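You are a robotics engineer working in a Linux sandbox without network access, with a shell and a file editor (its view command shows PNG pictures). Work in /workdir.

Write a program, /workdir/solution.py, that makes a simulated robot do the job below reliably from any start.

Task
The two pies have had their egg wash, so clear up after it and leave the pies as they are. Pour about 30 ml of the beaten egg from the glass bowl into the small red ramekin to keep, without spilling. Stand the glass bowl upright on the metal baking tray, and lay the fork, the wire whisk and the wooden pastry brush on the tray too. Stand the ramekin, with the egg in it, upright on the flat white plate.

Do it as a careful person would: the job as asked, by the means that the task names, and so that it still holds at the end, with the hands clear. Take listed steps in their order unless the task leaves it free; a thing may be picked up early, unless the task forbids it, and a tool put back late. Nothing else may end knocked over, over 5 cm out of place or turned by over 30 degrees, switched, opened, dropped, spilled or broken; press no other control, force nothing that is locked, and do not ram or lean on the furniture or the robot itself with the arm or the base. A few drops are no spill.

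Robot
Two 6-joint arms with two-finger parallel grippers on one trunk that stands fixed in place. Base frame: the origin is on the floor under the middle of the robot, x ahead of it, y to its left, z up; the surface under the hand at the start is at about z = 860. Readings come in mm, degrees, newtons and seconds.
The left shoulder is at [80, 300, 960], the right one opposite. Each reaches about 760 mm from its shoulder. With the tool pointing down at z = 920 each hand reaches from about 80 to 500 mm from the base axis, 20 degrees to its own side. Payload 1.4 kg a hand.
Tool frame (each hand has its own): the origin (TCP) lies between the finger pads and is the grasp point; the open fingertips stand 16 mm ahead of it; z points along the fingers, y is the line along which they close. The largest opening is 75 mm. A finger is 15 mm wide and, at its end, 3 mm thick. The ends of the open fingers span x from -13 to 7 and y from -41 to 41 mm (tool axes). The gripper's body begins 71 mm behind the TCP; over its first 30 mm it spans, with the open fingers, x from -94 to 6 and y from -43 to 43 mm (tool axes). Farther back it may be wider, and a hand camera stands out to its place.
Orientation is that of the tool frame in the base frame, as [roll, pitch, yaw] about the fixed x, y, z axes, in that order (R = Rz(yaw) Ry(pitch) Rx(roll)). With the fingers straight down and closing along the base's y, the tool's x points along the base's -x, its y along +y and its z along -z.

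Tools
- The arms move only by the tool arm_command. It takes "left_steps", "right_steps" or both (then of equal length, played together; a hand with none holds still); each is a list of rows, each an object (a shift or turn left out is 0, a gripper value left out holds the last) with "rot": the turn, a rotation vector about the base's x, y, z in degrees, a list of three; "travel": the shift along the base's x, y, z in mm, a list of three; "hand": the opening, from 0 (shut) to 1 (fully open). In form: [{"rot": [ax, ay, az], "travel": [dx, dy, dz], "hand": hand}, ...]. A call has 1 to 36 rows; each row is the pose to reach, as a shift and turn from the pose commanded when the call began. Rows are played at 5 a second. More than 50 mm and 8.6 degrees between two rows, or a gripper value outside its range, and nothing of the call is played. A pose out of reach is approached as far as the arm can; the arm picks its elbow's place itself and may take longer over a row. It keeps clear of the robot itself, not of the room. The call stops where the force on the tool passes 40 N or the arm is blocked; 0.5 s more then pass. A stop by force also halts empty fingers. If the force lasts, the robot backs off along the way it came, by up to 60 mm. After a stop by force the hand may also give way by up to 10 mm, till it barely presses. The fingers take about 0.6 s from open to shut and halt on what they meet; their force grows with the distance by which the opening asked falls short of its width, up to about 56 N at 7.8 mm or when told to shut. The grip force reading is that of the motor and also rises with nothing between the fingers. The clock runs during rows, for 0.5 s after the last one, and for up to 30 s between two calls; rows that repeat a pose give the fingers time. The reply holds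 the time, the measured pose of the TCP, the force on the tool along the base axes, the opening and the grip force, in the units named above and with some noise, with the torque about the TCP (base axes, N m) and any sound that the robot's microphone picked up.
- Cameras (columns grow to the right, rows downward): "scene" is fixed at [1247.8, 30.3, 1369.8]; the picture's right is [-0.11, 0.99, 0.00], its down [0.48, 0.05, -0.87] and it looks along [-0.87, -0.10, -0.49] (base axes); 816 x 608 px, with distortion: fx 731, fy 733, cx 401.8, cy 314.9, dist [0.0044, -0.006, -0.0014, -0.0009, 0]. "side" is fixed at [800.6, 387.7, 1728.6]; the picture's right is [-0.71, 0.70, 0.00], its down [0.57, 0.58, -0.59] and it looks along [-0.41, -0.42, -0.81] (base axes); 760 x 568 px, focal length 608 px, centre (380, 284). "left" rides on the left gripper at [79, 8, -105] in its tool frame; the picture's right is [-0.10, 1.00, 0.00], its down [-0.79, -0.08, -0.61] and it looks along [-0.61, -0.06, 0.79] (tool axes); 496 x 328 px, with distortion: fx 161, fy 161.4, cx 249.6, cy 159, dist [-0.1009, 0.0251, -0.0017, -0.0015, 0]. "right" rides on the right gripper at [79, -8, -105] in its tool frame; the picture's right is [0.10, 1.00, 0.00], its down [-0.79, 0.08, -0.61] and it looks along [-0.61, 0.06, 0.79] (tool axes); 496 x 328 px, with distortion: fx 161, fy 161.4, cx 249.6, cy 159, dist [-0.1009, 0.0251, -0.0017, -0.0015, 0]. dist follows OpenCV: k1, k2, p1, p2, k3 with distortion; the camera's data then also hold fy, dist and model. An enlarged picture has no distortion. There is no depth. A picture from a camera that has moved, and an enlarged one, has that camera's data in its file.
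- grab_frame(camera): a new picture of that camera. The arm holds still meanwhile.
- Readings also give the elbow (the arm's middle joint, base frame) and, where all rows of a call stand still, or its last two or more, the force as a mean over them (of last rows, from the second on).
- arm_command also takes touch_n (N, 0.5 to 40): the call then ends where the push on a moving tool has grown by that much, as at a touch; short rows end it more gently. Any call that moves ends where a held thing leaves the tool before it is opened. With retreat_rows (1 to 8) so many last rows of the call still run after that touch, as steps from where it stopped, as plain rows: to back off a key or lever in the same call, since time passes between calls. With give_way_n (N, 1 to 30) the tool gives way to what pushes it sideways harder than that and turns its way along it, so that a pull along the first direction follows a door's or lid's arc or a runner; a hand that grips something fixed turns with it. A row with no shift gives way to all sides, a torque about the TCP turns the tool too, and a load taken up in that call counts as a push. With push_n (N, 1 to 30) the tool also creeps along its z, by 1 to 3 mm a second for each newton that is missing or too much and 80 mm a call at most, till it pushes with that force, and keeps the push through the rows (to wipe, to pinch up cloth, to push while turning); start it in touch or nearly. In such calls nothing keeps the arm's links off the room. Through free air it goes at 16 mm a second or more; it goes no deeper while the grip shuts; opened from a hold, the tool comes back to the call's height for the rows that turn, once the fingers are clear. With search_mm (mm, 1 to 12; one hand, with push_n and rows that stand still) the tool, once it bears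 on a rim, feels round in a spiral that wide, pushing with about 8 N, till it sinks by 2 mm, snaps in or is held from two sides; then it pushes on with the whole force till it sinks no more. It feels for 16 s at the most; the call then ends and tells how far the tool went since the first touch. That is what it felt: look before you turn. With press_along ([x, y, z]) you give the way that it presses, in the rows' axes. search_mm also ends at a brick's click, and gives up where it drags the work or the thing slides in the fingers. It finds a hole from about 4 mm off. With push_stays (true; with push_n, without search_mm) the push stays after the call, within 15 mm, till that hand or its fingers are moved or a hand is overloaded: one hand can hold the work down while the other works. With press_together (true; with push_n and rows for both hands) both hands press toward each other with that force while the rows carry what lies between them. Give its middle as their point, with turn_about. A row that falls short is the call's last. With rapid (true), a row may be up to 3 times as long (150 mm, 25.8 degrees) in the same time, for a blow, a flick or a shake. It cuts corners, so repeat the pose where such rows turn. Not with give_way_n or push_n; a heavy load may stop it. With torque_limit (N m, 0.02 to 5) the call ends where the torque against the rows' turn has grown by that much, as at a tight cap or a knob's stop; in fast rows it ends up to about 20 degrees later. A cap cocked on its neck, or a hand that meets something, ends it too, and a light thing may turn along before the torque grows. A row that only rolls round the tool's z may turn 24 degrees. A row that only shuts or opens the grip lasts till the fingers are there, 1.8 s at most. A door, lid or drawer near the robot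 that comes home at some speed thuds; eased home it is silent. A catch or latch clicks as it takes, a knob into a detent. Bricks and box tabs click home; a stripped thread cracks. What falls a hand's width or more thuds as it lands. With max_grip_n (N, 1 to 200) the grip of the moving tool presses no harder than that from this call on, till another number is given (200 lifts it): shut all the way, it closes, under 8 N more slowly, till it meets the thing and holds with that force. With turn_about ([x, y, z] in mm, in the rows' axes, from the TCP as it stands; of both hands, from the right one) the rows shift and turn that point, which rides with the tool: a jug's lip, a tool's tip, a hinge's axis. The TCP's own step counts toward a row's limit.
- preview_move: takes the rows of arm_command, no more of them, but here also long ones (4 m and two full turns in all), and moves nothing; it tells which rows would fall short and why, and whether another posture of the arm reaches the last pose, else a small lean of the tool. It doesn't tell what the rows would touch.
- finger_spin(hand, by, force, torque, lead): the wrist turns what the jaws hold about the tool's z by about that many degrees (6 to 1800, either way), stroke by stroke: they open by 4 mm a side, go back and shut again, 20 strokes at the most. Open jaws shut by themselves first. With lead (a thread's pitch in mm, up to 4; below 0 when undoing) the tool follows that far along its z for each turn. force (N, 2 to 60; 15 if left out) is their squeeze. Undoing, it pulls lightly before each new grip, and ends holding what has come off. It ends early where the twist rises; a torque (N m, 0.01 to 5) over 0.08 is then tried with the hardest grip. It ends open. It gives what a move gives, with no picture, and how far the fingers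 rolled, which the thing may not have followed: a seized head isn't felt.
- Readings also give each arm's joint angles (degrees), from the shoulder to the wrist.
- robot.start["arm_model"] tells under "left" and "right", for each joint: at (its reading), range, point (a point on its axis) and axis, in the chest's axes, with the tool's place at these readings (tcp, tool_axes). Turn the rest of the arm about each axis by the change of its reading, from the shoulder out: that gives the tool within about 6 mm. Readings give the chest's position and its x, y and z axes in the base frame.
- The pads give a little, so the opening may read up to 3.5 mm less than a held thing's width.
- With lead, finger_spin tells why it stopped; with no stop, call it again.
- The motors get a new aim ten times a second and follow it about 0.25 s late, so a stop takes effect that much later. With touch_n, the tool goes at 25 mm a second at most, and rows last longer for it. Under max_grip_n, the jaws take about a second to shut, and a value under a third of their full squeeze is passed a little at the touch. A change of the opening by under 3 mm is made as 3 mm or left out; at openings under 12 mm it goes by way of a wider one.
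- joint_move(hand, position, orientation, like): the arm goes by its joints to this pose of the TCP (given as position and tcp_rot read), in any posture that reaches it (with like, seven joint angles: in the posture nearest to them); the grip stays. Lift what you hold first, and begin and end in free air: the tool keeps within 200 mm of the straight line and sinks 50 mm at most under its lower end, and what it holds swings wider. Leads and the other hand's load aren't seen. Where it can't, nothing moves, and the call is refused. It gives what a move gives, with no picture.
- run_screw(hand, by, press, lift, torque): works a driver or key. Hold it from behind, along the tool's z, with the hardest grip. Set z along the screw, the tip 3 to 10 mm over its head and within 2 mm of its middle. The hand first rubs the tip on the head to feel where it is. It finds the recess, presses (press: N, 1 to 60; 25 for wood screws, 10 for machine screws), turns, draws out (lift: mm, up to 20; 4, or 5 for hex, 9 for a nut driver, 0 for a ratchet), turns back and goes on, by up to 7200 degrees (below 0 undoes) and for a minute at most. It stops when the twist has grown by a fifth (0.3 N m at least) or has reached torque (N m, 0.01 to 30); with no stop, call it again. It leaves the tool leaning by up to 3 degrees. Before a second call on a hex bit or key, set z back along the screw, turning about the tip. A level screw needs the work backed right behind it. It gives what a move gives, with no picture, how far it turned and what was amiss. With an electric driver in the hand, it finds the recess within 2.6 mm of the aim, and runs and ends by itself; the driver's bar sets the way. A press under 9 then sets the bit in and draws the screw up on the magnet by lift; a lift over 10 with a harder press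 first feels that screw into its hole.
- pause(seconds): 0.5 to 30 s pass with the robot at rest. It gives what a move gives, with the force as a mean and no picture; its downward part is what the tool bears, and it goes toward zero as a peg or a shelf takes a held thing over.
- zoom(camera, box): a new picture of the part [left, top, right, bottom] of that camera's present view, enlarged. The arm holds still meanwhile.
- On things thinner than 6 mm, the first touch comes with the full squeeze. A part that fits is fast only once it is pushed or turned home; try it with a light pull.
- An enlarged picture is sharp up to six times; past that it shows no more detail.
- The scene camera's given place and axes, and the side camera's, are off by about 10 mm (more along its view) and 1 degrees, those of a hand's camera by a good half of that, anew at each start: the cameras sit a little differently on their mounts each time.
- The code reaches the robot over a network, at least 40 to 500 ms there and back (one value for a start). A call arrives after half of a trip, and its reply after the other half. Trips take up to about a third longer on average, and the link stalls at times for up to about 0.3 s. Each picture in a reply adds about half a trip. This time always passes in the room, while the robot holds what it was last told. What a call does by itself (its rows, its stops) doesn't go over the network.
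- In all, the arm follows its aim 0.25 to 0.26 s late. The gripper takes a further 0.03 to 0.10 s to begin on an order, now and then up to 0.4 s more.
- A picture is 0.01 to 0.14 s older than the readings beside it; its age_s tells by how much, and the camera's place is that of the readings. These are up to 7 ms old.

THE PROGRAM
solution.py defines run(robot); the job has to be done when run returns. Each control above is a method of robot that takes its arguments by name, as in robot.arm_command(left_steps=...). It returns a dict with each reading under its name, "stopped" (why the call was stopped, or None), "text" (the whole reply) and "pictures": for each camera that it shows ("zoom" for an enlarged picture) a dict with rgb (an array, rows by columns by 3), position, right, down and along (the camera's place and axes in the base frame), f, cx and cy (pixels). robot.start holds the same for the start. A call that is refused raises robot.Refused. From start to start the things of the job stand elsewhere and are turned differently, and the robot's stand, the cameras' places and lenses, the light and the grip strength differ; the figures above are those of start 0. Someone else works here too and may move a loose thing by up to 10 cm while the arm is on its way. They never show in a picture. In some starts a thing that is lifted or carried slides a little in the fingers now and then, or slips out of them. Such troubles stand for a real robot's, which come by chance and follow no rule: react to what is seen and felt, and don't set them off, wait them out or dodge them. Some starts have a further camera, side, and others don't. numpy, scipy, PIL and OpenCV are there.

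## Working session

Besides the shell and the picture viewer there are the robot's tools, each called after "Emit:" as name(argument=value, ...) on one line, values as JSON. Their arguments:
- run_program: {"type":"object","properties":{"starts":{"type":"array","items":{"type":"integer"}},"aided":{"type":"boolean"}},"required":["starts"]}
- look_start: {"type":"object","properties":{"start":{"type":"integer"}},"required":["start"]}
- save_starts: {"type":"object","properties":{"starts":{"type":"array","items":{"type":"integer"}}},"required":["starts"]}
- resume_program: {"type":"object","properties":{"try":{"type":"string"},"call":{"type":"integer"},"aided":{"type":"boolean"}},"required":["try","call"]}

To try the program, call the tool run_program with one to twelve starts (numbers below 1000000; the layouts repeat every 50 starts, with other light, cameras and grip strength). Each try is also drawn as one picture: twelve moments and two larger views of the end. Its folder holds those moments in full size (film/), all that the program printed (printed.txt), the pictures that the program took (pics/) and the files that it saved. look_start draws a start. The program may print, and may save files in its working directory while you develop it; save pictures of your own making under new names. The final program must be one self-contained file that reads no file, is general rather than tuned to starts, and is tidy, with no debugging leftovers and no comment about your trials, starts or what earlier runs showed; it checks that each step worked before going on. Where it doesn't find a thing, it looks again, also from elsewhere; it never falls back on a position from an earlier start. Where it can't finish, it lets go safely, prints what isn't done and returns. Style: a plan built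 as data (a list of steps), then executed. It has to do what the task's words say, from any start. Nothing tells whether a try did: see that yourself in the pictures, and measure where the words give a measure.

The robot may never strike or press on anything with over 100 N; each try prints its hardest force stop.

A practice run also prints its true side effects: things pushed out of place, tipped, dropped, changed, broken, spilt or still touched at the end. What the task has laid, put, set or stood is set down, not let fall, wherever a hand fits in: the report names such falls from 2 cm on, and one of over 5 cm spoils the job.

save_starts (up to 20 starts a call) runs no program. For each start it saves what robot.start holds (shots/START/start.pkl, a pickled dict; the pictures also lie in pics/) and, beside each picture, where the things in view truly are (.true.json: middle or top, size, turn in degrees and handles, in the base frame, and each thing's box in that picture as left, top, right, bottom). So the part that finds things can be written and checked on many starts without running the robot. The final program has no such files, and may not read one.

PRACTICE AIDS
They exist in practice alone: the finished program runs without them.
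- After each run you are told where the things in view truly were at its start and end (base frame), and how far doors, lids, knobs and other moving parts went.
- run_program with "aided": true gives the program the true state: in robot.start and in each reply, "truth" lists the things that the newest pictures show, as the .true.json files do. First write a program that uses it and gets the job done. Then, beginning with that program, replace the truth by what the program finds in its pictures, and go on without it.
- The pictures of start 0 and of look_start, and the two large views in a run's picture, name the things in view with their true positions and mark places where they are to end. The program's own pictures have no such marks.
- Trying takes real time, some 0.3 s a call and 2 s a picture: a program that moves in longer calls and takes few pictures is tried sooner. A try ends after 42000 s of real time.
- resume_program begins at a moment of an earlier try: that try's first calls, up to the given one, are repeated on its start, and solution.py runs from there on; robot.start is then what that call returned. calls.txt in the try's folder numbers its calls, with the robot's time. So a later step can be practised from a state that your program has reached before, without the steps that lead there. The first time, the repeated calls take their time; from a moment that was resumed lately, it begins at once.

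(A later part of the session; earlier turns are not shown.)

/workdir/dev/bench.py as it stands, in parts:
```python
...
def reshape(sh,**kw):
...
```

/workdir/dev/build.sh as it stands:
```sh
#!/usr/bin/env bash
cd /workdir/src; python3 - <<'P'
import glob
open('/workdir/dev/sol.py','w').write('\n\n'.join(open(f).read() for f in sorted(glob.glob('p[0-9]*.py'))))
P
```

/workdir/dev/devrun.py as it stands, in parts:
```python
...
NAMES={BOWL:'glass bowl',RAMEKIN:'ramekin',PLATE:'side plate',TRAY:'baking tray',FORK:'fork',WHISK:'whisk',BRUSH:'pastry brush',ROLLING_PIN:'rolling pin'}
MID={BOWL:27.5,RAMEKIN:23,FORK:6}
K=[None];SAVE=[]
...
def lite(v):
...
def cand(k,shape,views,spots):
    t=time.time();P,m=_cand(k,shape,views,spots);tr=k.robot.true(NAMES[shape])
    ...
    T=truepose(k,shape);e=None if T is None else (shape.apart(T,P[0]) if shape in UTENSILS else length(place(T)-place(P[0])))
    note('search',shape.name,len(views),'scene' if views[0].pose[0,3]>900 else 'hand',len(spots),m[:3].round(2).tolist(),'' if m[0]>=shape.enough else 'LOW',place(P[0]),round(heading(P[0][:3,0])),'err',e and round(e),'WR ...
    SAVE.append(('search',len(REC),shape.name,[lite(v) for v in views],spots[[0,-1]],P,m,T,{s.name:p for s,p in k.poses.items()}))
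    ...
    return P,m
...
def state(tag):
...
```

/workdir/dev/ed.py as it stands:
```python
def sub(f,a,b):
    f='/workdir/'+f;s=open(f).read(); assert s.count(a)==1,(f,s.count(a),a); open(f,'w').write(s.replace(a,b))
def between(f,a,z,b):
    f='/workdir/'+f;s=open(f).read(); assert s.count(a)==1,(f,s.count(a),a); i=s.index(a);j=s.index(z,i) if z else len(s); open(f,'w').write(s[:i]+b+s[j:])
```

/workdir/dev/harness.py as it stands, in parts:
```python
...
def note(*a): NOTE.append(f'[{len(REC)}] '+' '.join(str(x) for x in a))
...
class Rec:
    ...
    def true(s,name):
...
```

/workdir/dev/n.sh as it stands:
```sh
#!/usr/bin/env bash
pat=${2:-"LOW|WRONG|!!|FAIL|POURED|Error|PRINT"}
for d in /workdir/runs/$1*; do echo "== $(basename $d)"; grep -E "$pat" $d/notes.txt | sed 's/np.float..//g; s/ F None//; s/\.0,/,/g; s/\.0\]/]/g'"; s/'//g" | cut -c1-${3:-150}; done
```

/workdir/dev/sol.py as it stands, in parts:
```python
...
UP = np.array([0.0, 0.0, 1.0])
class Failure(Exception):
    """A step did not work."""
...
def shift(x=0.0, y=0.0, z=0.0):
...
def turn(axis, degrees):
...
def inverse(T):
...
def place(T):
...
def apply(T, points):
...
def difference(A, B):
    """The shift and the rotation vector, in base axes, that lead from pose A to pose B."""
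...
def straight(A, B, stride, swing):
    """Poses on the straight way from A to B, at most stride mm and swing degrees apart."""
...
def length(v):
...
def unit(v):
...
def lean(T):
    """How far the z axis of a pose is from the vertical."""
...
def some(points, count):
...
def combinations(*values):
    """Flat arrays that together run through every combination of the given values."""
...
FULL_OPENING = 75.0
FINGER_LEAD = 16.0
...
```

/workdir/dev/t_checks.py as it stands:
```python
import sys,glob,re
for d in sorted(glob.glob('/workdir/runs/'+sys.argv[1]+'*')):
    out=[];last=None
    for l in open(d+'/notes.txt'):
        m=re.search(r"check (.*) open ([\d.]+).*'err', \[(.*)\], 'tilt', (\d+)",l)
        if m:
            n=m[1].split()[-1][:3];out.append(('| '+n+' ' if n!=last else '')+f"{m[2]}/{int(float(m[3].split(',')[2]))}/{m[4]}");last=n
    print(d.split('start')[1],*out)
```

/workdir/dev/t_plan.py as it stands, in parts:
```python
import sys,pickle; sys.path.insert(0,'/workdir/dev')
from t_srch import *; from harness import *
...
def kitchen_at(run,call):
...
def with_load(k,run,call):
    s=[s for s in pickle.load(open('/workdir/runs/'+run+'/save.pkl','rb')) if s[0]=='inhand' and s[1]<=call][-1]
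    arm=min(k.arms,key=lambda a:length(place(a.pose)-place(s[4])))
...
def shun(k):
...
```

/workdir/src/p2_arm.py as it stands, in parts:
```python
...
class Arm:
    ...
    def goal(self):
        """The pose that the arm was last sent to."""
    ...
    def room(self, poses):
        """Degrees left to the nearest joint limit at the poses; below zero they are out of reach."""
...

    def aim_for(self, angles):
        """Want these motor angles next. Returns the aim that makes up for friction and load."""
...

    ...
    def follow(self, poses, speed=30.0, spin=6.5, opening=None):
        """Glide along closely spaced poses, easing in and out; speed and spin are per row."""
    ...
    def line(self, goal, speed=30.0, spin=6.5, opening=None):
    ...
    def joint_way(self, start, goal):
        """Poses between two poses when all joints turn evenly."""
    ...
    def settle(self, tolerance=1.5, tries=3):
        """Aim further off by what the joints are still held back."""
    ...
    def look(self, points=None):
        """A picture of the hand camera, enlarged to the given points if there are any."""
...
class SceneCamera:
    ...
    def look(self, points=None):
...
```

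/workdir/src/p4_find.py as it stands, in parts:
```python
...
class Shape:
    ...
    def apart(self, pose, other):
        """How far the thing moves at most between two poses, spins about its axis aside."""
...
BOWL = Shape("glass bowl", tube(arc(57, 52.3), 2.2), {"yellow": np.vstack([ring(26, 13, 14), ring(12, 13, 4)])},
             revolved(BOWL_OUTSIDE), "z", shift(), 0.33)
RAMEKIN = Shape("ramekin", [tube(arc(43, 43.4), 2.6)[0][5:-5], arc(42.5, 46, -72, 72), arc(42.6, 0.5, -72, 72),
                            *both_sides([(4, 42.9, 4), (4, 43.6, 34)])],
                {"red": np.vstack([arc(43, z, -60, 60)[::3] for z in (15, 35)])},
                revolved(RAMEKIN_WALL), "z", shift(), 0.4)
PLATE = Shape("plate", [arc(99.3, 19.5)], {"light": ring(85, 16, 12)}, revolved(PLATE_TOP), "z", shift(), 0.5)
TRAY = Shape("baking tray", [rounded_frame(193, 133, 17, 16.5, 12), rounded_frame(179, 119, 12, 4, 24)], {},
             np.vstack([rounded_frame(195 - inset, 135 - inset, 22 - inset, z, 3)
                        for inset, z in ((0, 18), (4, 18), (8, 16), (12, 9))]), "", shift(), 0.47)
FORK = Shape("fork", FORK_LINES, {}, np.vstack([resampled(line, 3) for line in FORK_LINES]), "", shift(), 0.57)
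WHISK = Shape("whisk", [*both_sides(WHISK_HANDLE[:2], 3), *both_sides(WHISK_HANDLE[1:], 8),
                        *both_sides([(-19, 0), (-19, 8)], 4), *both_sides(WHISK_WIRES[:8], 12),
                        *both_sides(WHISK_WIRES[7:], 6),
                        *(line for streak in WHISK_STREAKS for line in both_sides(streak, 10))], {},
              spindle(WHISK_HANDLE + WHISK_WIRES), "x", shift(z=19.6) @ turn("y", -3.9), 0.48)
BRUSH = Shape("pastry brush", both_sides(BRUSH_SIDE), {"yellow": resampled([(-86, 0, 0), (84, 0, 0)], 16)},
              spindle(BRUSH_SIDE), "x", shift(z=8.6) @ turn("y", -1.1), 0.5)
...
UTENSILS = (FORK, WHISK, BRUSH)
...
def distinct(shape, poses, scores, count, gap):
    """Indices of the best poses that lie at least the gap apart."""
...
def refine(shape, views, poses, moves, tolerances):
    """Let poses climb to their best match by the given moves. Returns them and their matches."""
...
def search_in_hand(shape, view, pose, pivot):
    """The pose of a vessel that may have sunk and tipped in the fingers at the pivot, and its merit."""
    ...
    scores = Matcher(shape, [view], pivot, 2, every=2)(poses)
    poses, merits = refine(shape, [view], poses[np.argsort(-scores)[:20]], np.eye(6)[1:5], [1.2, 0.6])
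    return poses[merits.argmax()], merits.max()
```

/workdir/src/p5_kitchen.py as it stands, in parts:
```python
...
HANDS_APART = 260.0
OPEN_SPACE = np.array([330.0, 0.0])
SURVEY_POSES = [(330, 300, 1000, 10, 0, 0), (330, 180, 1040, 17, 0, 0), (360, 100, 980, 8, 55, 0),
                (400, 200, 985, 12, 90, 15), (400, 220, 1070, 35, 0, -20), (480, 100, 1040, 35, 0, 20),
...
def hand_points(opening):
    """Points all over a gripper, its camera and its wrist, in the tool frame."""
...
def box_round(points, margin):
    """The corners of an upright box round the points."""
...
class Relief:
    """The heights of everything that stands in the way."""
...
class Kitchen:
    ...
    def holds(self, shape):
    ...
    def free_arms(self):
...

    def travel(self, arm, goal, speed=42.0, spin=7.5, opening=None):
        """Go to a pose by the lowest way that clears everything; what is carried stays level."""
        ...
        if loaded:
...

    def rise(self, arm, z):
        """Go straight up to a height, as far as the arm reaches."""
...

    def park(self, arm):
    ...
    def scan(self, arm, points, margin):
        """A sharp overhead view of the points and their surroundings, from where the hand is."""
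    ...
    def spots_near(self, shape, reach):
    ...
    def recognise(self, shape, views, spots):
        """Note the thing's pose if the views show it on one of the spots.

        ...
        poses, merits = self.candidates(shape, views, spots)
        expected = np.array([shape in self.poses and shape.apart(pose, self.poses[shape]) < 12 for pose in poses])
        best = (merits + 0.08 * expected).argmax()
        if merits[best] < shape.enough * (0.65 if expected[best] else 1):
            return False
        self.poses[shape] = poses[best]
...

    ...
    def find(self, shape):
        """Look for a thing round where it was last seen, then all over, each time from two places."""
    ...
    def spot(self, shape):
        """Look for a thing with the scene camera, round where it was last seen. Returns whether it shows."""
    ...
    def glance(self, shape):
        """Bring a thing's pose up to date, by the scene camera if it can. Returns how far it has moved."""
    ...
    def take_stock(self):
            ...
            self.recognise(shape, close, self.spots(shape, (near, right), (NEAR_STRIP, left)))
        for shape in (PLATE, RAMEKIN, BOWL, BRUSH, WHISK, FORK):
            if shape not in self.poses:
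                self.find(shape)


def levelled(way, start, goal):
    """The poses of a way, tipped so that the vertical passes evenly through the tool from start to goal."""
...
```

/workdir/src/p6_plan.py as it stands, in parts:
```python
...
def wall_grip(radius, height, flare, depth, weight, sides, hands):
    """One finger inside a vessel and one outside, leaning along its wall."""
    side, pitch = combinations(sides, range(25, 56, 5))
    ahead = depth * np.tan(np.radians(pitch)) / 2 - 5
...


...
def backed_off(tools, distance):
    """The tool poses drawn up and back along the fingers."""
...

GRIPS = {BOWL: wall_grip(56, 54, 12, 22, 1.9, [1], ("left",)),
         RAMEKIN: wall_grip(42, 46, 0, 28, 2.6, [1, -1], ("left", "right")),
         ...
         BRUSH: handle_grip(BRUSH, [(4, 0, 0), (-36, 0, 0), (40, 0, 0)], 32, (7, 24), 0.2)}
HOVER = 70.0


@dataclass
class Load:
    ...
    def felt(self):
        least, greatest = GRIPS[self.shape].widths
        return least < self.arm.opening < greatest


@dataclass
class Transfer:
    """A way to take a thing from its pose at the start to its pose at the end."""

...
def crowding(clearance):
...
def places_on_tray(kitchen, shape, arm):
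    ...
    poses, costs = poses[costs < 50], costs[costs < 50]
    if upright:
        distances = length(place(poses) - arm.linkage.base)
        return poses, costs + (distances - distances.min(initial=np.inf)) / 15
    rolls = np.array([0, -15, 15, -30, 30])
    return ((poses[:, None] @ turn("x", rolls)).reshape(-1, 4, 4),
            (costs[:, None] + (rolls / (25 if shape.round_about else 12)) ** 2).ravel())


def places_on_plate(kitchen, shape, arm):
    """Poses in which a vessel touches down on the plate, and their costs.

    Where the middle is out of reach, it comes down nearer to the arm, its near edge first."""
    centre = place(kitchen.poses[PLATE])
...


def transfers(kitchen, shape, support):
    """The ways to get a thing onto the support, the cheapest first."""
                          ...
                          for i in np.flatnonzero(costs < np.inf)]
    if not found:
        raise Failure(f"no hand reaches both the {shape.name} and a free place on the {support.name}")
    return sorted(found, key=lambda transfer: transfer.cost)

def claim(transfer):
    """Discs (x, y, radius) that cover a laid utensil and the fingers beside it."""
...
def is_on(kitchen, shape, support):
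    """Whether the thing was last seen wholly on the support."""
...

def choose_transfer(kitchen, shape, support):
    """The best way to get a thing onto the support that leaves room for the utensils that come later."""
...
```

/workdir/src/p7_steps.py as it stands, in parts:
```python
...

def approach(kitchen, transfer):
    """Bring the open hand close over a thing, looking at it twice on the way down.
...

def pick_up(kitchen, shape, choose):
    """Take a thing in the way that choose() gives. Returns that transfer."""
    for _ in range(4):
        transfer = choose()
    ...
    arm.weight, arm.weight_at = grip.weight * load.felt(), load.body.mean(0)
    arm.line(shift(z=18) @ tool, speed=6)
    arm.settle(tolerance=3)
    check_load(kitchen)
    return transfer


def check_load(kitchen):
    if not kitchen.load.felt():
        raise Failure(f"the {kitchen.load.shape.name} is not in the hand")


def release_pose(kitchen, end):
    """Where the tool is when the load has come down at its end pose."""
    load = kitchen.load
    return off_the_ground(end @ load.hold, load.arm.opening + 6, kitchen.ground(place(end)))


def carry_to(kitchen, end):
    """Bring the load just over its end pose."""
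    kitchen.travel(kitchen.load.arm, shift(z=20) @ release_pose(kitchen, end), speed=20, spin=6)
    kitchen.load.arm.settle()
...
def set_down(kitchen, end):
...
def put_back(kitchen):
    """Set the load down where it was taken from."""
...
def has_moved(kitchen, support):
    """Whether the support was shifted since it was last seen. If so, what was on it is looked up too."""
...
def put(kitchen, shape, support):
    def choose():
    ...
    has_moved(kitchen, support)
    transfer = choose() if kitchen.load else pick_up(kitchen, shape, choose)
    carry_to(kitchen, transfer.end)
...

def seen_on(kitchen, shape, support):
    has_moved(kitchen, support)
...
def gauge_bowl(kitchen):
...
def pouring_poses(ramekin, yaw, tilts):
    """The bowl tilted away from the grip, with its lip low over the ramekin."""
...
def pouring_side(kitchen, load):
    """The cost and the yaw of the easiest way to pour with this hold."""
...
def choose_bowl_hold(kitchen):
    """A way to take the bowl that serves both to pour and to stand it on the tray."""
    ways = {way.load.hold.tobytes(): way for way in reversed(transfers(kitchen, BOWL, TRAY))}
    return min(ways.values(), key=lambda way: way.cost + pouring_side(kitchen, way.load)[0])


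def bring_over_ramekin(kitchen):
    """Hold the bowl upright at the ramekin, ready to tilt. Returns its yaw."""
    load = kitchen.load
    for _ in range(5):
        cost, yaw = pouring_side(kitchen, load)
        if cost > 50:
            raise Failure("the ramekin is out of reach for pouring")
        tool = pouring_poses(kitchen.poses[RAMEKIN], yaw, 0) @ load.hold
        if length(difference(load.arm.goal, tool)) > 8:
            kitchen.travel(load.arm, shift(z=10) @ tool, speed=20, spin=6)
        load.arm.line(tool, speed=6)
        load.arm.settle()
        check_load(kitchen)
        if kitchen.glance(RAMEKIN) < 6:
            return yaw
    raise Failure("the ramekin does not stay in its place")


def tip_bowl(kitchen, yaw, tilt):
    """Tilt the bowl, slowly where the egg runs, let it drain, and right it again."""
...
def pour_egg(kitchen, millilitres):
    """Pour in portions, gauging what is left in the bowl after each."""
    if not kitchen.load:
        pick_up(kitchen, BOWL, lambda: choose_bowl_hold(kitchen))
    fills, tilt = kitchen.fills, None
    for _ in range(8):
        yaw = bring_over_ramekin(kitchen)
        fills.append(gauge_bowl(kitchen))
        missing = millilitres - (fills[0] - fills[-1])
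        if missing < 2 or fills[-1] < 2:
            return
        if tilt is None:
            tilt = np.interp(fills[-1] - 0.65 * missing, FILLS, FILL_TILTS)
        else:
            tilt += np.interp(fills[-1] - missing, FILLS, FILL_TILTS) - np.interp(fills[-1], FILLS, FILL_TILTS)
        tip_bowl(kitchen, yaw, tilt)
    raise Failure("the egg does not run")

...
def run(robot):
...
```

```bash
cd /workdir && cat > /tmp/e.py <<'P'
import sys; sys.path.insert(0,'/workdir/dev')
from ed import *
f='src/p4_find.py'
between(f,'    poses, merits = refine(shape, [view], poses[np.argsort(-scores)[:20]]',None,'''    seeds = [poses[np.argsort(thrift * np.hypot(roll, pitch) - scores)[:8]] for thrift in (0, 0.01, 0.03)]
    poses, merits = refine(shape, [view], np.vstack(seeds), np.eye(6)[1:5], [1.2, 0.6])
    merits -= 0.003 * lean(poses @ inverse(pose))
    return poses[merits.argmax()], merits.max()
''')
f='src/p2_arm.py'
sub(f,'''    def aim_for(self''','''    def raised(self, pose, z):
        """The pose lifted to a height, and drawn toward the arm's base as far as its reach asks for."""
        lift = max(z - pose[2, 3], 0)
        back = np.outer(np.linspace(0, lift, 5), unit((self.linkage.base - place(pose))[:2]))
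        poses = shift(*back.T, lift) @ pose
        return poses[np.minimum(self.room(poses), 5).argmax()]

    def aim_for(self''')
f='src/p5_kitchen.py'
sub(f,'OPEN_SPACE = np.array([330.0, 0.0])\n','''DETOURS = sorted(itertools.product(range(0, 170, 12), range(-150, 151, 50)), key=lambda way: way[0] + abs(way[1]) / 4)
''')
between(f,'    def travel','    def rise','''    def way(self, arm, start, goal, opening, load=None):
        """The lowest way between two tool poses that clears everything, or None. A load stays level on it."""
        body = np.vstack([hand_points(opening), some(load.body, 1200)]) if load else hand_points(opening)
        relief, aside = self.relief(arm, load and load.shape), unit(np.cross(UP, place(goal) - place(start)))
        best, widest = None, 0
        for rise, bend in DETOURS:
            ends = [arm.raised(pose, min(start[2, 3], goal[2, 3]) + rise) for pose in (start, goal)]
            across = np.array(arm.joint_way(*ends))
            shares = np.linspace(0, 1, len(across) + 1)[1:]
            across[:, 2, 3] = np.interp(shares, (0, 1), [end[2, 3] for end in ends])
            across[:, :3, 3] += np.outer(bend * np.sin(np.pi * shares), aside)
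            across = levelled(across, *ends) if load else across
            up, down = (np.array([pose, *straight(pose, end, 12, 5)]) for pose, end in zip((start, goal), ends))
            way = np.vstack([up[1:], across, down[::-1]])
            if arm.room(way).min() < min(arm.room(start) - 1, 0):
                continue
            clearance = relief.clearance(across[min(2, len(across) - 1):], body).min()
            legs = (relief.clearance(leg, body) for leg in (up, down))
            if clearance > widest and all(leg.min() >= min(leg[0], Relief.MARGINS[0]) for leg in legs):
                best, widest = way, clearance
            if widest == Relief.MARGINS[-1]:
                break
        return best

    def travel(self, arm, goal, speed=42.0, spin=7.5, opening=None):
        load = None if arm in self.free_arms() else self.load
        way = self.way(arm, arm.goal, goal, max(arm.opening, opening or 0), load)
        if way is None:
            raise Failure(f"the {arm.name} hand has no free way")
        arm.follow(way, speed, spin, opening)

''')
sub(f,'shape.apart(pose, self.poses[shape]) < 12 for pose in poses])\n        best = (merits + 0.08 * expected).argmax()\n        if merits[best] < shape.enough * (0.65 if expected[best] else 1):','XX')
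between(f,'        expected = np.array([shape in self.poses','            return False','''        gaps = np.array([shape.apart(pose, self.poses[shape]) if shape in self.poses else np.inf for pose in poses])
        best = (merits + np.interp(gaps, (5, 30), (0.08, 0))).argmax()
        if merits[best] < shape.enough * np.interp(gaps[best], (10, 45), (0.65, 1)):
''')
f='src/p6_plan.py'
sub(f,'range(25, 56, 5)','range(25, 61, 5)')
sub(f,'wall_grip(56, 54, 12, 22,','wall_grip(56, 54, 13, 26,')
sub(f,'HOVER = 70.0\n','HOVER = 70.0\nLIFT = 20.0\n')
sub(f,'''        return least < self.arm.opening < greatest
''','''        return least < self.arm.opening < greatest

    def loose(self):
        """Whether a vessel has slid until the fingers hold little more than its rim."""
        return self.shape.body[:, 2].max() - apply(self.hold, FINGER_LEAD * UP)[2] < 14
''')
between(f,'    if upright:\n        distances','def places_on_plate','''    if upright:
        distances = length(place(poses) - arm.linkage.base)
        costs += (distances - distances.min(initial=np.inf)) / 15
        tilts = np.array([0, 5, 10])
        variants, extras = shift(z=0.4 * tilts) @ turn("y", -tilts), (tilts / 4) ** 2
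    else:
        rolls = np.array([0, -15, 15, -30, 30])
        variants, extras = turn("x", rolls), (rolls / (20 if shape.round_about else 12)) ** 2
    return (poses[:, None] @ variants).reshape(-1, 4, 4), (costs[:, None] + extras).ravel()


''')
between(f,'def choose_transfer',None,'''def shortlist(kitchen, shape, support):
    """The cheapest ways to get a thing onto the support, each to another place."""
    ways = transfers(kitchen, shape, support)
    ends, costs = np.array([way.end for way in ways]), np.array([way.cost for way in ways])
    return [ways[i] for i in distinct(shape, ends, -costs, 120, 22 if shape in UTENSILS else 6)]


def joint_costs(choices):
    """For each way to lay the first utensil, the least cost of laying all of them side by side."""
    claims = [np.array([claim(way) for way in ways]) for ways in choices]
    picks = np.ix_(*[range(len(ways)) for ways in choices])
    total = sum(np.array([way.cost for way in ways])[pick] for ways, pick in zip(choices, picks))
    for i, j in itertools.combinations(range(len(choices)), 2):
        a, b = claims[i][:, None, :, None], claims[j][None, :, None]
        gaps = (length(a[..., :2] - b[..., :2]) - a[..., 2] - b[..., 2]).min((2, 3))
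        total = total + crowding(gaps - 3)[picks[i], picks[j]]
    return total.reshape(len(total), -1).min(1)


def choose_transfer(kitchen, shape, support):
    """The best way to get a thing onto the support that leaves room for the utensils that come later."""
    choices = shortlist(kitchen, shape, support)
    if shape in UTENSILS:
        later = [shortlist(kitchen, each, TRAY) for each in UTENSILS
                 if each is not shape and each in kitchen.poses and not is_on(kitchen, each, TRAY)]
        choices = choices and [choices[i] for i in np.argsort(joint_costs([choices, *filter(None, later)]))]
    for transfer in choices[:20]:
        load = transfer.load
        start = load.arm.goal if kitchen.holds(shape) else shift(z=LIFT) @ transfer.start @ load.hold
        if kitchen.way(load.arm, start, shift(z=LIFT) @ transfer.end @ load.hold, 20, load) is not None:
            return transfer
    raise Failure(f"no hand can bring the {shape.name} to a free place on the {support.name}")
''')
sub(f,'''    if not found:
        raise Failure(f"no hand reaches both the {shape.name} and a free place on the {support.name}")
''','')
f='src/p7_steps.py'
between(f,'def approach','def pick_up','''def seen_under_hand(kitchen, arm, shape):
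    """Look for a thing that the hand hovers over. The scene camera has the better view of a vessel."""
    if shape not in UTENSILS and kitchen.spot(shape):
        return True
    view = kitchen.scan(arm, apply(kitchen.poses[shape], shape.body), 40)
    return kitchen.recognise(shape, [view], kitchen.spots_near(shape, 50))


def approach(kitchen, transfer):
    """Bring the open hand close over a thing, looking at it twice on the way down.

    Returns the tool pose that takes it, or None if it is no longer where it was."""
    shape, arm = transfer.load.shape, transfer.load.arm
    tool = transfer.start @ transfer.load.hold
    kitchen.travel(arm, backed_off(tool, HOVER), opening=FULL_OPENING)
    for distance, leeway in ((HOVER, 15), (HOVER / 2, 22 if shape in UTENSILS else 8)):
        arm.line(backed_off(tool, distance), speed=12)
        expected, seen = kitchen.poses[shape], seen_under_hand(kitchen, arm, shape)
        if not seen or shape.apart(kitchen.poses[shape], expected) > leeway:
            arm.line(backed_off(tool, HOVER), speed=12)
            if not seen:
                kitchen.find(shape)
            return None
        if distance == HOVER:
            tool = kitchen.poses[shape] @ inverse(expected) @ tool
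    return tool


''')
sub(f,'''    """Take a thing in the way that choose() gives. Returns that transfer."""
''','''    """Take a thing in the way that choose() gives."""
    if shape not in kitchen.poses:
        kitchen.find(shape)
''')
sub(f,'''    arm.line(shift(z=18) @ tool, speed=6)
    arm.settle(tolerance=3)
    check_load(kitchen)
    return transfer
''','''    arm.line(shift(z=LIFT) @ tool, speed=6)
    arm.settle(tolerance=3)
    check_load(kitchen)
''')
between(f,'def check_load','def release_pose','''def check_load(kitchen):
    """Make sure that the load is in the hand, and see how a vessel sits there."""
    load = kitchen.load
    if not load.felt():
        raise Failure(f"the {load.shape.name} is not in the hand")
    if load.shape not in UTENSILS:
        body = apply(load.pose, load.shape.body)
        view = kitchen.scene.look(box_round(np.vstack([body, body - 12 * UP]), 12))
        pose, merit = search_in_hand(load.shape, view, load.pose, place(load.arm.pose))
        if merit > 0.42:
            load.hold = inverse(pose) @ load.arm.pose


''')
sub(f,'shift(z=20) @ release_pose','shift(z=LIFT) @ release_pose')
between(f,'    transfer = choose() if kitchen.load else','def seen_on','''    if not kitchen.load:
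        pick_up(kitchen, shape, choose)
    transfer = choose()
    carry_to(kitchen, transfer.end)
    if has_moved(kitchen, support):
        raise Failure(f"the {support.name} has been moved")
    set_down(kitchen, transfer.end)
    kitchen.park(transfer.load.arm)


''')
sub(f,'''    return min(ways.values(), key''','''    if not ways:
        raise Failure("the glass bowl is out of reach")
    return min(ways.values(), key''')
between(f,'def bring_over_ramekin','def tip_bowl','''def bring_over_ramekin(kitchen):
    """Hold the bowl upright at the ramekin, ready to tilt. Returns its yaw."""
    load = kitchen.load
    for _ in range(5):
        cost, yaw = pouring_side(kitchen, load)
        if cost > 50:
            raise Failure("the ramekin is out of reach for pouring")
        ready = shift(z=10) @ pouring_poses(kitchen.poses[RAMEKIN], yaw, 0)
        if length(difference(load.pose, ready)) > 25:
            kitchen.travel(load.arm, ready @ load.hold, speed=20, spin=6)
        check_load(kitchen)
        load.arm.line(ready @ load.hold, speed=6, spin=3)
        load.arm.settle()
        if kitchen.glance(RAMEKIN) < 6:
            return yaw
    raise Failure("the ramekin does not stay in its place")


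''')
between(f,'''    if not kitchen.load:
        pick_up(kitchen, BOWL''','        if tilt is None:','''    fills, tilt = kitchen.fills, None
    for _ in range(10):
        if not kitchen.load:
            pick_up(kitchen, BOWL, lambda: choose_bowl_hold(kitchen))
        yaw = bring_over_ramekin(kitchen)
        fills.append(gauge_bowl(kitchen))
        missing = millilitres - (fills[0] - fills[-1])
        if missing < 2 or fills[-1] < 2:
            return
        if kitchen.load.loose():
            put_back(kitchen)
            continue
''')
f='src/p5_kitchen.py'
sub(f,'''        for shape in (PLATE, RAMEKIN, BOWL, BRUSH, WHISK, FORK):
            if shape not in self.poses:
                self.find(shape)
''','''        for shape in (PLATE, RAMEKIN, BOWL, BRUSH, WHISK, FORK):
            if shape not in self.poses:
                self.find(shape)
''')
P
python3 /tmp/e.py && bash dev/build.sh && cat > dev/exp_all.py <<'P'
from devrun import *
_cl=sol.check_load
def cl(k):
    l=k.load
    SAVE.append(('load',len(REC),l.shape.name,[],l.arm.pose,l.pose[None]));state('check');_cl(k)
sol.check_load=cl
_sh=sol.search_in_hand
def sh(shape,view,pose,pivot):
    P,m=_sh(shape,view,pose,pivot);k=K[0];tr=k.robot.true(NAMES[shape])
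    SAVE.append(('inhand',len(REC),shape.name,[lite(view)],k.load.arm.pose,pose[None],[m],tr))
    note('  held',shape.name,'%.2f'%m,difference(pose,P),'depth %.0f'%(shape.body[:,2].max()-apply(inverse(P)@k.load.arm.pose,16*UP)[2]),tr and 'ez %.0f et %.0f'%(apply(P,[0,0,MID[shape]])[2]-tr['centre'][2],lean(P)-tr['tilt']));return P,m
sol.search_in_hand=sh
_tip=sol.tip_bowl
def tip(k,yaw,t): note('tip',round(yaw),round(t,1),np.array(k.fills));return _tip(k,yaw,t)
sol.tip_bowl=tip
def main(robot):
    sol.run(robot);k=K[0];note('POURED',np.array(k.fills),k.fills and round(k.fills[0]-k.fills[-1],1))
P
sed -i "s/s\[0\]=='inhand' and s\[1\]<=call/s[0] in('inhand','load') and s[1]<=call/" dev/t_plan.py
cd dev; python3 t_hold.py 016_start9; cat > t_x.py <<'P'
from t_plan import *
k=kitchen_at('016_start2',142);arm=with_load(k,'016_start2',142);shun(k)
t=time.time();r=choose_transfer(k,WHISK,TRAY);print(time.time()-t,place(r.end));w=k.way(arm,arm.goal,shift(z=20)@r.end@r.load.hold,20,k.load);print(place(w)[::4].round().T)
k=kitchen_at('016_start41',30);shun(k)
r=choose_bowl_hold(k);print(r.cost,180-lean(r.load.hold),lean(r.end),place(r.end),pouring_side(k,r.load))
for s in (FORK,RAMEKIN):
    t=time.time();r=choose_transfer(k,s,TRAY if s is FORK else PLATE);print(r.cost,180-lean(r.load.hold),lean(r.end),place(r.end),time.time()-t)
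P
python3 t_x.py
```

```text
9 g 0.50 z+13 t14/2; g 0.59 z-1 t3/3; g 0.60 z+1 t3/2; g 0.60 z+0 t3/3; g 0.54 z+1 t4/3; r 0.61 z+1 t1/2; r 0.64 z+2 t8/8
0.441241979598999
1.3110010623931885 [ 674.6 -118.3  883.6]
[[ 450.  450.  496.  539.  579.  615.  647.  655.]
 [-200. -200. -197. -192. -187. -180. -173. -172.]
 [ 908.  956.  956.  956.  956.  956.  956.  925.]]
4.834006586035285 56.02191883148221 4.999999999999992 [ 631.8 -140.2  866. ] (np.float64(0.0), np.float64(-28.949730021378425))
1.8029532931281933 6.0 14.999999999999996 [ 630.7 -308.2  864. ] 5.824138164520264
28.12927695464222 54.999999999999986 11.999999999999988 [757.1  72.2 886.2] 0.46848154067993164
```

View /workdir/view/m.jpg

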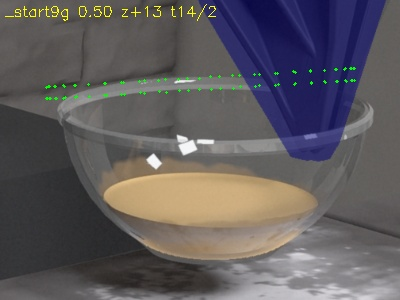

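```bash
cd /workdir && cat > /tmp/e.py <<'P'
import sys; sys.path.insert(0,'/workdir/dev')
from ed import *
f='src/p4_find.py'
sub(f,'merits -= 0.003 * lean(poses @ inverse(pose))','merits -= 0.005 * lean(poses @ inverse(pose)) + 0.03 * np.maximum(poses[:, 2, 3] - pose[2, 3] - 5, 0)')
P
python3 /tmp/e.py && bash dev/build.sh; cd dev; python3 t_hold.py 016_start9 016_start4; rm /workdir/cache/CHEAT; sed -i "s/'WRONG' if e and e>15/'WRONG' if e and e>22/" devrun.py
```

```text
4 g 0.63 z-1 t2/2; g 0.60 z-0 t1/2; g 0.59 z+0 t2/2; g 0.59 z-1 t6/6; g 0.60 z+3 t5/5; r 0.69 z+1 t2/2; r 0.61 z+2 t11/11
41 
9 g 0.49 z+2 t3/2; g 0.59 z-1 t3/3; g 0.60 z+1 t3/2; g 0.60 z+0 t3/3; g 0.54 z+1 t4/3; r 0.60 z+1 t1/2; r 0.63 z+2 t8/8
0.4788963794708252
```

Emit:
run_program(starts=[2,41,14,15,17,18,19,20], aided=true)

```text
start 2: the program ran to its end; ended at 319 s after 195 calls; force stops 0; side effects: none; picture: runs/017_start2/film.png
truly, at the start (base frame, mm): glass bowl middle [391.0, 293.0, 887.0], turned 176.0 degrees; ramekin middle [508.0, 135.0, 883.0], turned -26.0 degrees; baking sheet top [620.0, -152.0, 864.0], turned -89.0 degrees; fork middle [352.0, -92.0, 866.0], turned -90.0 degrees; whisk middle [440.0, -150.0, 887.0], turned 90.0 degrees; pastry brush middle [371.0, 101.0, 869.0], turned -87.0 degrees; side plate middle [750.0, 160.0, 870.0], turned 90.0 degrees; rolling pin middle [659.0, 330.0, 881.0], turned -15.0 degrees; flour bag middle [627.0, -421.0, 946.0], turned 134.0 degrees; baking tray middle [620.0, -152.0, 869.0], turned -89.0 degrees; dough ball middle [588.0, -533.0, 884.0]; frying pan middle [721.0, 645.0, 903.0], turned 70.0 degrees; pastry trimmings middle [712.0, -506.0, 876.0]
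truly, at the end (base frame, mm): glass bowl middle [566.0, -35.0, 891.0], turned -168.0 degrees; ramekin middle [741.0, 165.0, 889.0], turned -53.0 degrees; baking sheet top [620.0, -152.0, 864.0], turned -89.0 degrees; fork middle [668.0, -176.0, 870.0], turned -147.0 degrees; whisk middle [616.0, -125.0, 891.0], turned 44.0 degrees; pastry brush middle [636.0, -273.0, 873.0], turned 166.0 degrees; side plate middle [750.0, 160.0, 870.0], turned 90.0 degrees

start 41: the program ran to its end; ended at 351 s after 236 calls; force stops 0; side effects: none; picture: runs/017_start41/film.png
truly, at the start (base frame, mm): glass bowl middle [430.0, 218.0, 887.0], turned -179.0 degrees; ramekin middle [550.0, 27.0, 883.0], turned -108.0 degrees; baking sheet top [680.0, -250.0, 864.0], turned 90.0 degrees; fork middle [403.0, -270.0, 866.0], turned -97.0 degrees; whisk middle [492.0, -272.0, 887.0], turned 89.0 degrees; pastry brush middle [421.0, 1.0, 869.0], turned -87.0 degrees; side plate middle [800.0, 60.0, 870.0], turned 90.0 degrees; baking tray middle [680.0, -250.0, 869.0], turned 90.0 degrees; rolling pin middle [709.0, 230.0, 881.0], turned -15.0 degrees; flour bag middle [677.0, -521.0, 946.0], turned 134.0 degrees
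truly, at the end (base frame, mm): glass bowl middle [623.0, -137.0, 891.0], turned 164.0 degrees; ramekin middle [756.0, 67.0, 893.0], turned -151.0 degrees; baking sheet top [680.0, -250.0, 864.0], turned 90.0 degrees; fork middle [624.0, -295.0, 870.0], turned 61.0 degrees; whisk middle [703.0, -222.0, 889.0], turned 73.0 degrees; pastry brush middle [669.0, -395.0, 873.0], turned -164.0 degrees; side plate middle [800.0, 60.0, 870.0], turned 90.0 degrees

start 14: the program ran to its end; ended at 374 s after 233 calls; force stops 0; side effects: none; picture: runs/017_start14/film.png
truly, at the start (base frame, mm): glass bowl middle [418.0, 177.0, 887.0], turned -3.0 degrees; ramekin middle [536.0, 147.0, 883.0], turned 89.0 degrees; baking sheet top [580.0, -150.0, 864.0], turned 90.0 degrees; fork middle [313.0, -186.0, 866.0], turned -95.0 degrees; whisk middle [390.0, -150.0, 887.0], turned 90.0 degrees; pastry brush middle [321.0, 101.0, 869.0], turned -87.0 degrees; side plate middle [700.0, 160.0, 870.0], turned 90.0 degrees; dough ball middle [538.0, -533.0, 884.0]; flour bag middle [577.0, -421.0, 946.0], turned 134.0 degrees; rolling pin middle [609.0, 330.0, 881.0], turned -15.0 degrees; pastry trimmings middle [662.0, -506.0, 876.0]; baking tray middle [580.0, -150.0, 869.0], turned 90.0 degrees; frying pan middle [671.0, 645.0, 903.0], turned 70.0 degrees
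truly, at the end (base frame, mm): glass bowl middle [518.0, -31.0, 891.0], turned 25.0 degrees; ramekin middle [696.0, 162.0, 889.0], turned 61.0 degrees; baking sheet top [580.0, -150.0, 864.0], turned 90.0 degrees; fork middle [614.0, -187.0, 870.0], turned -150.0 degrees; whisk middle [575.0, -125.0, 891.0], turned 45.0 degrees; pastry brush middle [577.0, -276.0, 873.0], turned -180.0 degrees; side plate middle [700.0, 160.0, 870.0], turned 90.0 degrees; flour bag middle [577.0, -421.0, 946.0], turned 134.0 degrees; dough ball middle [538.0, -533.0, 884.0]; rolling pin middle [609.0, 330.0, 881.0], turned -15.0 degrees

start 15: the program ran to its end; ended at 493 s after 283 calls; force stops 0; side effects: none; picture: runs/017_start15/film.png
truly, at the start (base frame, mm): glass bowl middle [421.0, 217.0, 887.0], turned 90.0 degrees; ramekin middle [530.0, 120.0, 883.0], turned 90.0 degrees; baking sheet top [580.0, -150.0, 864.0], turned 90.0 degrees; fork middle [318.0, -96.0, 866.0], turned 79.0 degrees; whisk middle [390.0, -150.0, 887.0], turned 90.0 degrees; pastry brush middle [321.0, 101.0, 869.0], turned -87.0 degrees; side plate middle [700.0, 160.0, 870.0], turned 90.0 degrees; flour bag middle [577.0, -421.0, 946.0], turned 134.0 degrees; rolling pin middle [609.0, 330.0, 881.0], turned -15.0 degrees; baking tray middle [580.0, -150.0, 869.0], turned 90.0 degrees; dough ball middle [538.0, -533.0, 884.0]; pastry trimmings middle [662.0, -506.0, 876.0]
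truly, at the end (base frame, mm): glass bowl middle [528.0, -31.0, 891.0], turned 59.0 degrees; ramekin middle [694.0, 160.0, 889.0], turned 159.0 degrees; baking sheet top [580.0, -150.0, 864.0], turned 90.0 degrees; fork middle [580.0, -216.0, 870.0], turned 30.0 degrees; whisk middle [581.0, -117.0, 891.0], turned 45.0 degrees; pastry brush middle [578.0, -272.0, 873.0], turned -165.0 degrees; side plate middle [700.0, 160.0, 870.0], turned 90.0 degrees; flour bag middle [577.0, -421.0, 946.0], turned 134.0 degrees; rolling pin middle [609.0, 330.0, 881.0], turned -15.0 degrees

start 17: the program ran to its end; ended at 389 s after 239 calls; force stops 0; side effects: none; picture: runs/017_start17/film.png
truly, at the start (base frame, mm): glass bowl middle [421.0, 217.0, 887.0], turned 90.0 degrees; ramekin middle [530.0, 120.0, 883.0], turned 90.0 degrees; baking sheet top [580.0, -150.0, 864.0], turned 90.0 degrees; fork middle [317.0, -155.0, 866.0], turned 104.0 degrees; whisk middle [390.0, -150.0, 887.0], turned 90.0 degrees; pastry brush middle [321.0, 101.0, 869.0], turned -87.0 degrees; side plate middle [700.0, 160.0, 870.0], turned 90.0 degrees; flour bag middle [577.0, -421.0, 946.0], turned 134.0 degrees; rolling pin middle [609.0, 330.0, 881.0], turned -15.0 degrees; baking tray middle [580.0, -150.0, 869.0], turned 90.0 degrees; dough ball middle [538.0, -533.0, 884.0]; pastry trimmings middle [662.0, -506.0, 876.0]
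truly, at the end (base frame, mm): glass bowl middle [524.0, -36.0, 891.0], turned 58.0 degrees; ramekin middle [696.0, 160.0, 889.0], turned 158.0 degrees; baking sheet top [580.0, -150.0, 864.0], turned 90.0 degrees; fork middle [593.0, -276.0, 870.0], turned 15.0 degrees; whisk middle [577.0, -123.0, 891.0], turned 44.0 degrees; pastry brush middle [600.0, -202.0, 873.0], turned -149.0 degrees; side plate middle [700.0, 160.0, 870.0], turned 90.0 degrees; flour bag middle [577.0, -421.0, 946.0], turned 134.0 degrees; dough ball middle [538.0, -533.0, 884.0]

start 18: the program ran to its end; ended at 873 s after 624 calls; force stops 0; side effects: none; picture: runs/017_start18/film.png
truly, at the start (base frame, mm): glass bowl middle [471.0, 217.0, 887.0], turned 90.0 degrees; ramekin middle [580.0, 120.0, 883.0], turned 90.0 degrees; baking sheet top [630.0, -150.0, 864.0], turned 90.0 degrees; fork middle [352.0, -151.0, 866.0], turned 90.0 degrees; whisk middle [432.0, -97.0, 887.0], turned -90.0 degrees; pastry brush middle [371.0, 101.0, 869.0], turned -87.0 degrees; side plate middle [750.0, 160.0, 870.0], turned 90.0 degrees; flour bag middle [627.0, -421.0, 946.0], turned 134.0 degrees; baking tray middle [630.0, -150.0, 869.0], turned 90.0 degrees; dough ball middle [588.0, -533.0, 884.0]; rolling pin middle [659.0, 330.0, 881.0], turned -15.0 degrees; pastry trimmings middle [712.0, -506.0, 876.0]
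truly, at the end (base frame, mm): glass bowl middle [601.0, -53.0, 891.0], turned 101.0 degrees; ramekin middle [748.0, 157.0, 889.0], turned 158.0 degrees; baking sheet top [630.0, -150.0, 864.0], turned 90.0 degrees; fork middle [629.0, -134.0, 870.0], turned 45.0 degrees; whisk middle [641.0, -185.0, 885.0], turned -138.0 degrees; pastry brush middle [699.0, -222.0, 873.0], turned -122.0 degrees; side plate middle [750.0, 160.0, 870.0], turned 90.0 degrees

start 19: the program ran to its end; ended at 397 s after 236 calls; force stops 0; side effects: none; picture: runs/017_start19/film.png
truly, at the start (base frame, mm): glass bowl middle [421.0, 217.0, 887.0], turned 90.0 degrees; ramekin middle [530.0, 120.0, 883.0], turned 90.0 degrees; baking sheet top [580.0, -150.0, 864.0], turned 90.0 degrees; fork middle [310.0, -145.0, 866.0], turned -78.0 degrees; whisk middle [390.0, -150.0, 887.0], turned 90.0 degrees; pastry brush middle [321.0, 101.0, 869.0], turned -87.0 degrees; side plate middle [700.0, 160.0, 870.0], turned 90.0 degrees; flour bag middle [577.0, -421.0, 946.0], turned 134.0 degrees; rolling pin middle [609.0, 330.0, 881.0], turned -15.0 degrees; baking tray middle [580.0, -150.0, 869.0], turned 90.0 degrees; dough ball middle [538.0, -533.0, 884.0]; pastry trimmings middle [662.0, -506.0, 876.0]
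truly, at the end (base frame, mm): glass bowl middle [525.0, -36.0, 891.0], turned 59.0 degrees; ramekin middle [696.0, 161.0, 889.0], turned 149.0 degrees; baking sheet top [580.0, -150.0, 864.0], turned 90.0 degrees; fork middle [610.0, -184.0, 870.0], turned -150.0 degrees; whisk middle [575.0, -122.0, 891.0], turned 44.0 degrees; pastry brush middle [585.0, -259.0, 873.0], turned -165.0 degrees; side plate middle [700.0, 160.0, 870.0], turned 90.0 degrees; flour bag middle [577.0, -421.0, 946.0], turned 134.0 degrees; dough ball middle [538.0, -533.0, 884.0]; rolling pin middle [609.0, 330.0, 881.0], turned -15.0 degrees

start 20: the program ran to its end; ended at 376 s after 244 calls; force stops 0; side effects: none; picture: runs/017_start20/film.png
truly, at the start (base frame, mm): glass bowl middle [471.0, 217.0, 887.0], turned 90.0 degrees; ramekin middle [580.0, 120.0, 883.0], turned 90.0 degrees; baking sheet top [630.0, -150.0, 864.0], turned 90.0 degrees; fork middle [361.0, -110.0, 866.0], turned 102.0 degrees; whisk middle [440.0, -150.0, 887.0], turned 90.0 degrees; pastry brush middle [371.0, 101.0, 869.0], turned -87.0 degrees; side plate middle [750.0, 160.0, 870.0], turned 90.0 degrees; flour bag middle [627.0, -421.0, 946.0], turned 134.0 degrees; baking tray middle [630.0, -150.0, 869.0], turned 90.0 degrees; dough ball middle [588.0, -533.0, 884.0]; rolling pin middle [659.0, 330.0, 881.0], turned -15.0 degrees; pastry trimmings middle [712.0, -506.0, 876.0]
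truly, at the end (base frame, mm): glass bowl middle [575.0, -41.0, 891.0], turned 119.0 degrees; ramekin middle [738.0, 162.0, 889.0], turned 148.0 degrees; baking sheet top [630.0, -150.0, 864.0], turned 90.0 degrees; fork middle [658.0, -208.0, 870.0], turned 30.0 degrees; whisk middle [625.0, -130.0, 891.0], turned 44.0 degrees; pastry brush middle [648.0, -277.0, 873.0], turned -180.0 degrees; side plate middle [750.0, 160.0, 870.0], turned 90.0 degrees
```

```bash
cd /workdir; bash dev/n.sh 017 "WRONG|!!|POURED|Error|PRINT" | grep -v "rolling pin"; python3 dev/t_checks.py 017
```

```text
== 017_start14
[233] POURED [56.7 38.6 26.4] 30.3
== 017_start15
[135] !! arm_command stopped in row 6 (right hand): the held thing left the tool; the commanded pose is now the measured one []
[135] PRINT Trouble: the right hand was stopped on its way.
[178] search whisk 1 hand 400 [0.3, 0.28, 0.27] LOW [ 425.2 -115.4  879.6] -79 err 338 WRONG 0s
[283] POURED [46.8 29.1 16.5] 30.3
== 017_start17
[187] search pastry brush 1 hand 400 [0.53, 0.53, 0.51]  [323.4  78.5 868.6] 93 err 208 WRONG 0s
[239] POURED [58.1 43.  29.6] 28.5
== 017_start18
[201] PRINT Trouble: the whisk is not in the hand.
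[212] search whisk 1 scene 64 [0.4, 0.39, 0.35] LOW [ 415.9 -101.8  879.6] -114 err 26 WRONG 0s
[213] search whisk 1 scene 2116 [0.33, 0.32, 0.27] LOW [ 415.3 -101.9  879.6] -115 err 27 WRONG 1s
[242] search whisk 1 hand 420 [0.3, 0.3, 0.29] LOW [437.7 -68.7 879.6] -109 err 27 WRONG 0s
[281] PRINT Trouble: the whisk is not in the hand.
[283] !! arm_command None ["right hand out of reach, approached as far as the arm can: row 1 (row 1: the arm cant take that pose from this posture; sh
[283] PRINT Trouble: the right hand was stopped on its way.
[291] search whisk 1 hand 420 [0.34, 0.32, 0.29] LOW [453.5 -50.9 879.6] -110 err 32 WRONG 0s
[323] search whisk 1 hand 400 [0.28, 0.28, 0.27] LOW [434.6 -81.6 879.6] -111 err 23 WRONG 0s
[373] search whisk 1 hand 400 [0.29, 0.29, 0.29] LOW [448.2 -62.2 879.6] -109 err 24 WRONG 0s
[391] PRINT Trouble: the whisk could not be made out from close by.
[409] search whisk 1 hand 400 [0.32, 0.32, 0.29] LOW [455.4 -46.4 879.6] -107 err 40 WRONG 0s
[440] search whisk 1 hand 400 [0.29, 0.28, 0.27] LOW [448.4 -57.9 879.6] -112 err 23 WRONG 0s
[464] search whisk 1 hand 400 [0.3, 0.3, 0.29] LOW [448.7 -57.4 879.6] -111 err 25 WRONG 0s
[489] search whisk 1 hand 400 [0.32, 0.31, 0.3] LOW [451.4 -54.5 879.6] -109 err 31 WRONG 0s
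[507] PRINT Trouble: the whisk could not be made out from close by.
[516] search whisk 1 scene 64 [0.39, 0.35, 0.34] LOW [426.3 -93.4 879.6] -115 err 29 WRONG 0s
[624] POURED [47.4 28.5 17.6] 29.8
== 017_start19
[236] POURED [55.2 38.  25.5] 29.6
== 017_start2
[195] POURED [47.4 28.  18.1] 29.3
== 017_start20
[244] POURED [47.2 29.2 16.6] 30.7
== 017_start41
[107] search fork 1 hand 400 [0.3, 0.29, 0.28] LOW [ 436.4 -269.5  860. ] -99 err 66 WRONG 0s
[117] search fork 1 hand 2116 [0.46, 0.43, 0.39] LOW [ 428.2 -341.8  860. ] 85 err 178 WRONG 1s
[236] POURED [45.9 26.9 15.7] 30.3
14 | bow 4.2/1/1 4.2/0/1 4.2/1/0 4.2/1/1 4.2/3/1 | for 12.6/0/0 12.6/1/1 | whi 19.3/-8/2 19.3/-7/1 | bru 12.0/0/21 12.0/0/22 | ram 9.0/2/2 9.0/0/3
15 | bow 5.3/0/0 5.3/1/1 5.3/1/1 5.3/-1/1 4.9/1/5 | for 13.3/0/0 13.3/0/0 | whi 19.3/-7/0 19.3/-5/2 | bru 12.1/0/19 12.1/-2/19 | ram 7.8/2/1 7.8/2/4
17 | bow 5.3/0/1 5.3/0/0 5.3/1/1 5.3/1/2 5.3/1/0 | for 13.3/0/0 13.3/0/0 | whi 19.4/-8/1 19.4/-7/1 | bru 13.3/1/20 13.3/-1/20 | ram 8.2/0/2 8.0/2/6
18 | bow 5.4/0/0 5.4/0/1 5.2/-1/0 5.2/0/0 5.2/0/0 | for 13.3/1/1 13.3/1/0 | whi 0.0/18/72 0.0/22/72 19.1/-9/77 19.1/-9/80 | bru 16.0/-1/69 15.8/-3/99 | ram 9.5/7/4 9.5/-1/6
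19 | bow 5.4/0/1 5.4/-1/1 5.2/1/1 5.2/0/0 5.2/0/1 | for 12.0/-1/0 12.0/2/0 | whi 19.3/-7/0 19.3/-7/0 | bru 12.0/-1/18 12.0/-2/18 | ram 7.6/3/2 7.6/-1/2
2 | bow 4.9/-1/2 4.9/1/0 4.9/1/1 4.6/3/2 3.8/1/1 | for 10.7/1/1 10.7/0/5 | whi 19.4/-7/1 19.4/-8/2 | bru 11.9/1/22 11.9/0/21 | ram 10.7/4/1 10.7/8/5
20 | bow 4.9/0/1 4.9/0/1 4.9/-1/0 4.9/-1/1 4.9/1/1 | for 13.5/1/1 13.5/1/0 | whi 19.4/-7/1 19.4/-6/2 | bru 12.3/1/17 12.3/2/17 | ram 9.3/6/4 9.3/0/3
41 | bow 6.5/0/2 6.5/0/2 6.5/-1/1 6.4/-1/1 6.4/-2/11 | for 13.2/0/0 13.2/0/15 | whi 19.4/-8/0 19.4/-8/30 | bru 11.9/0/23 11.9/0/38 | ram 9.8/7/3 9.8/7/12
```

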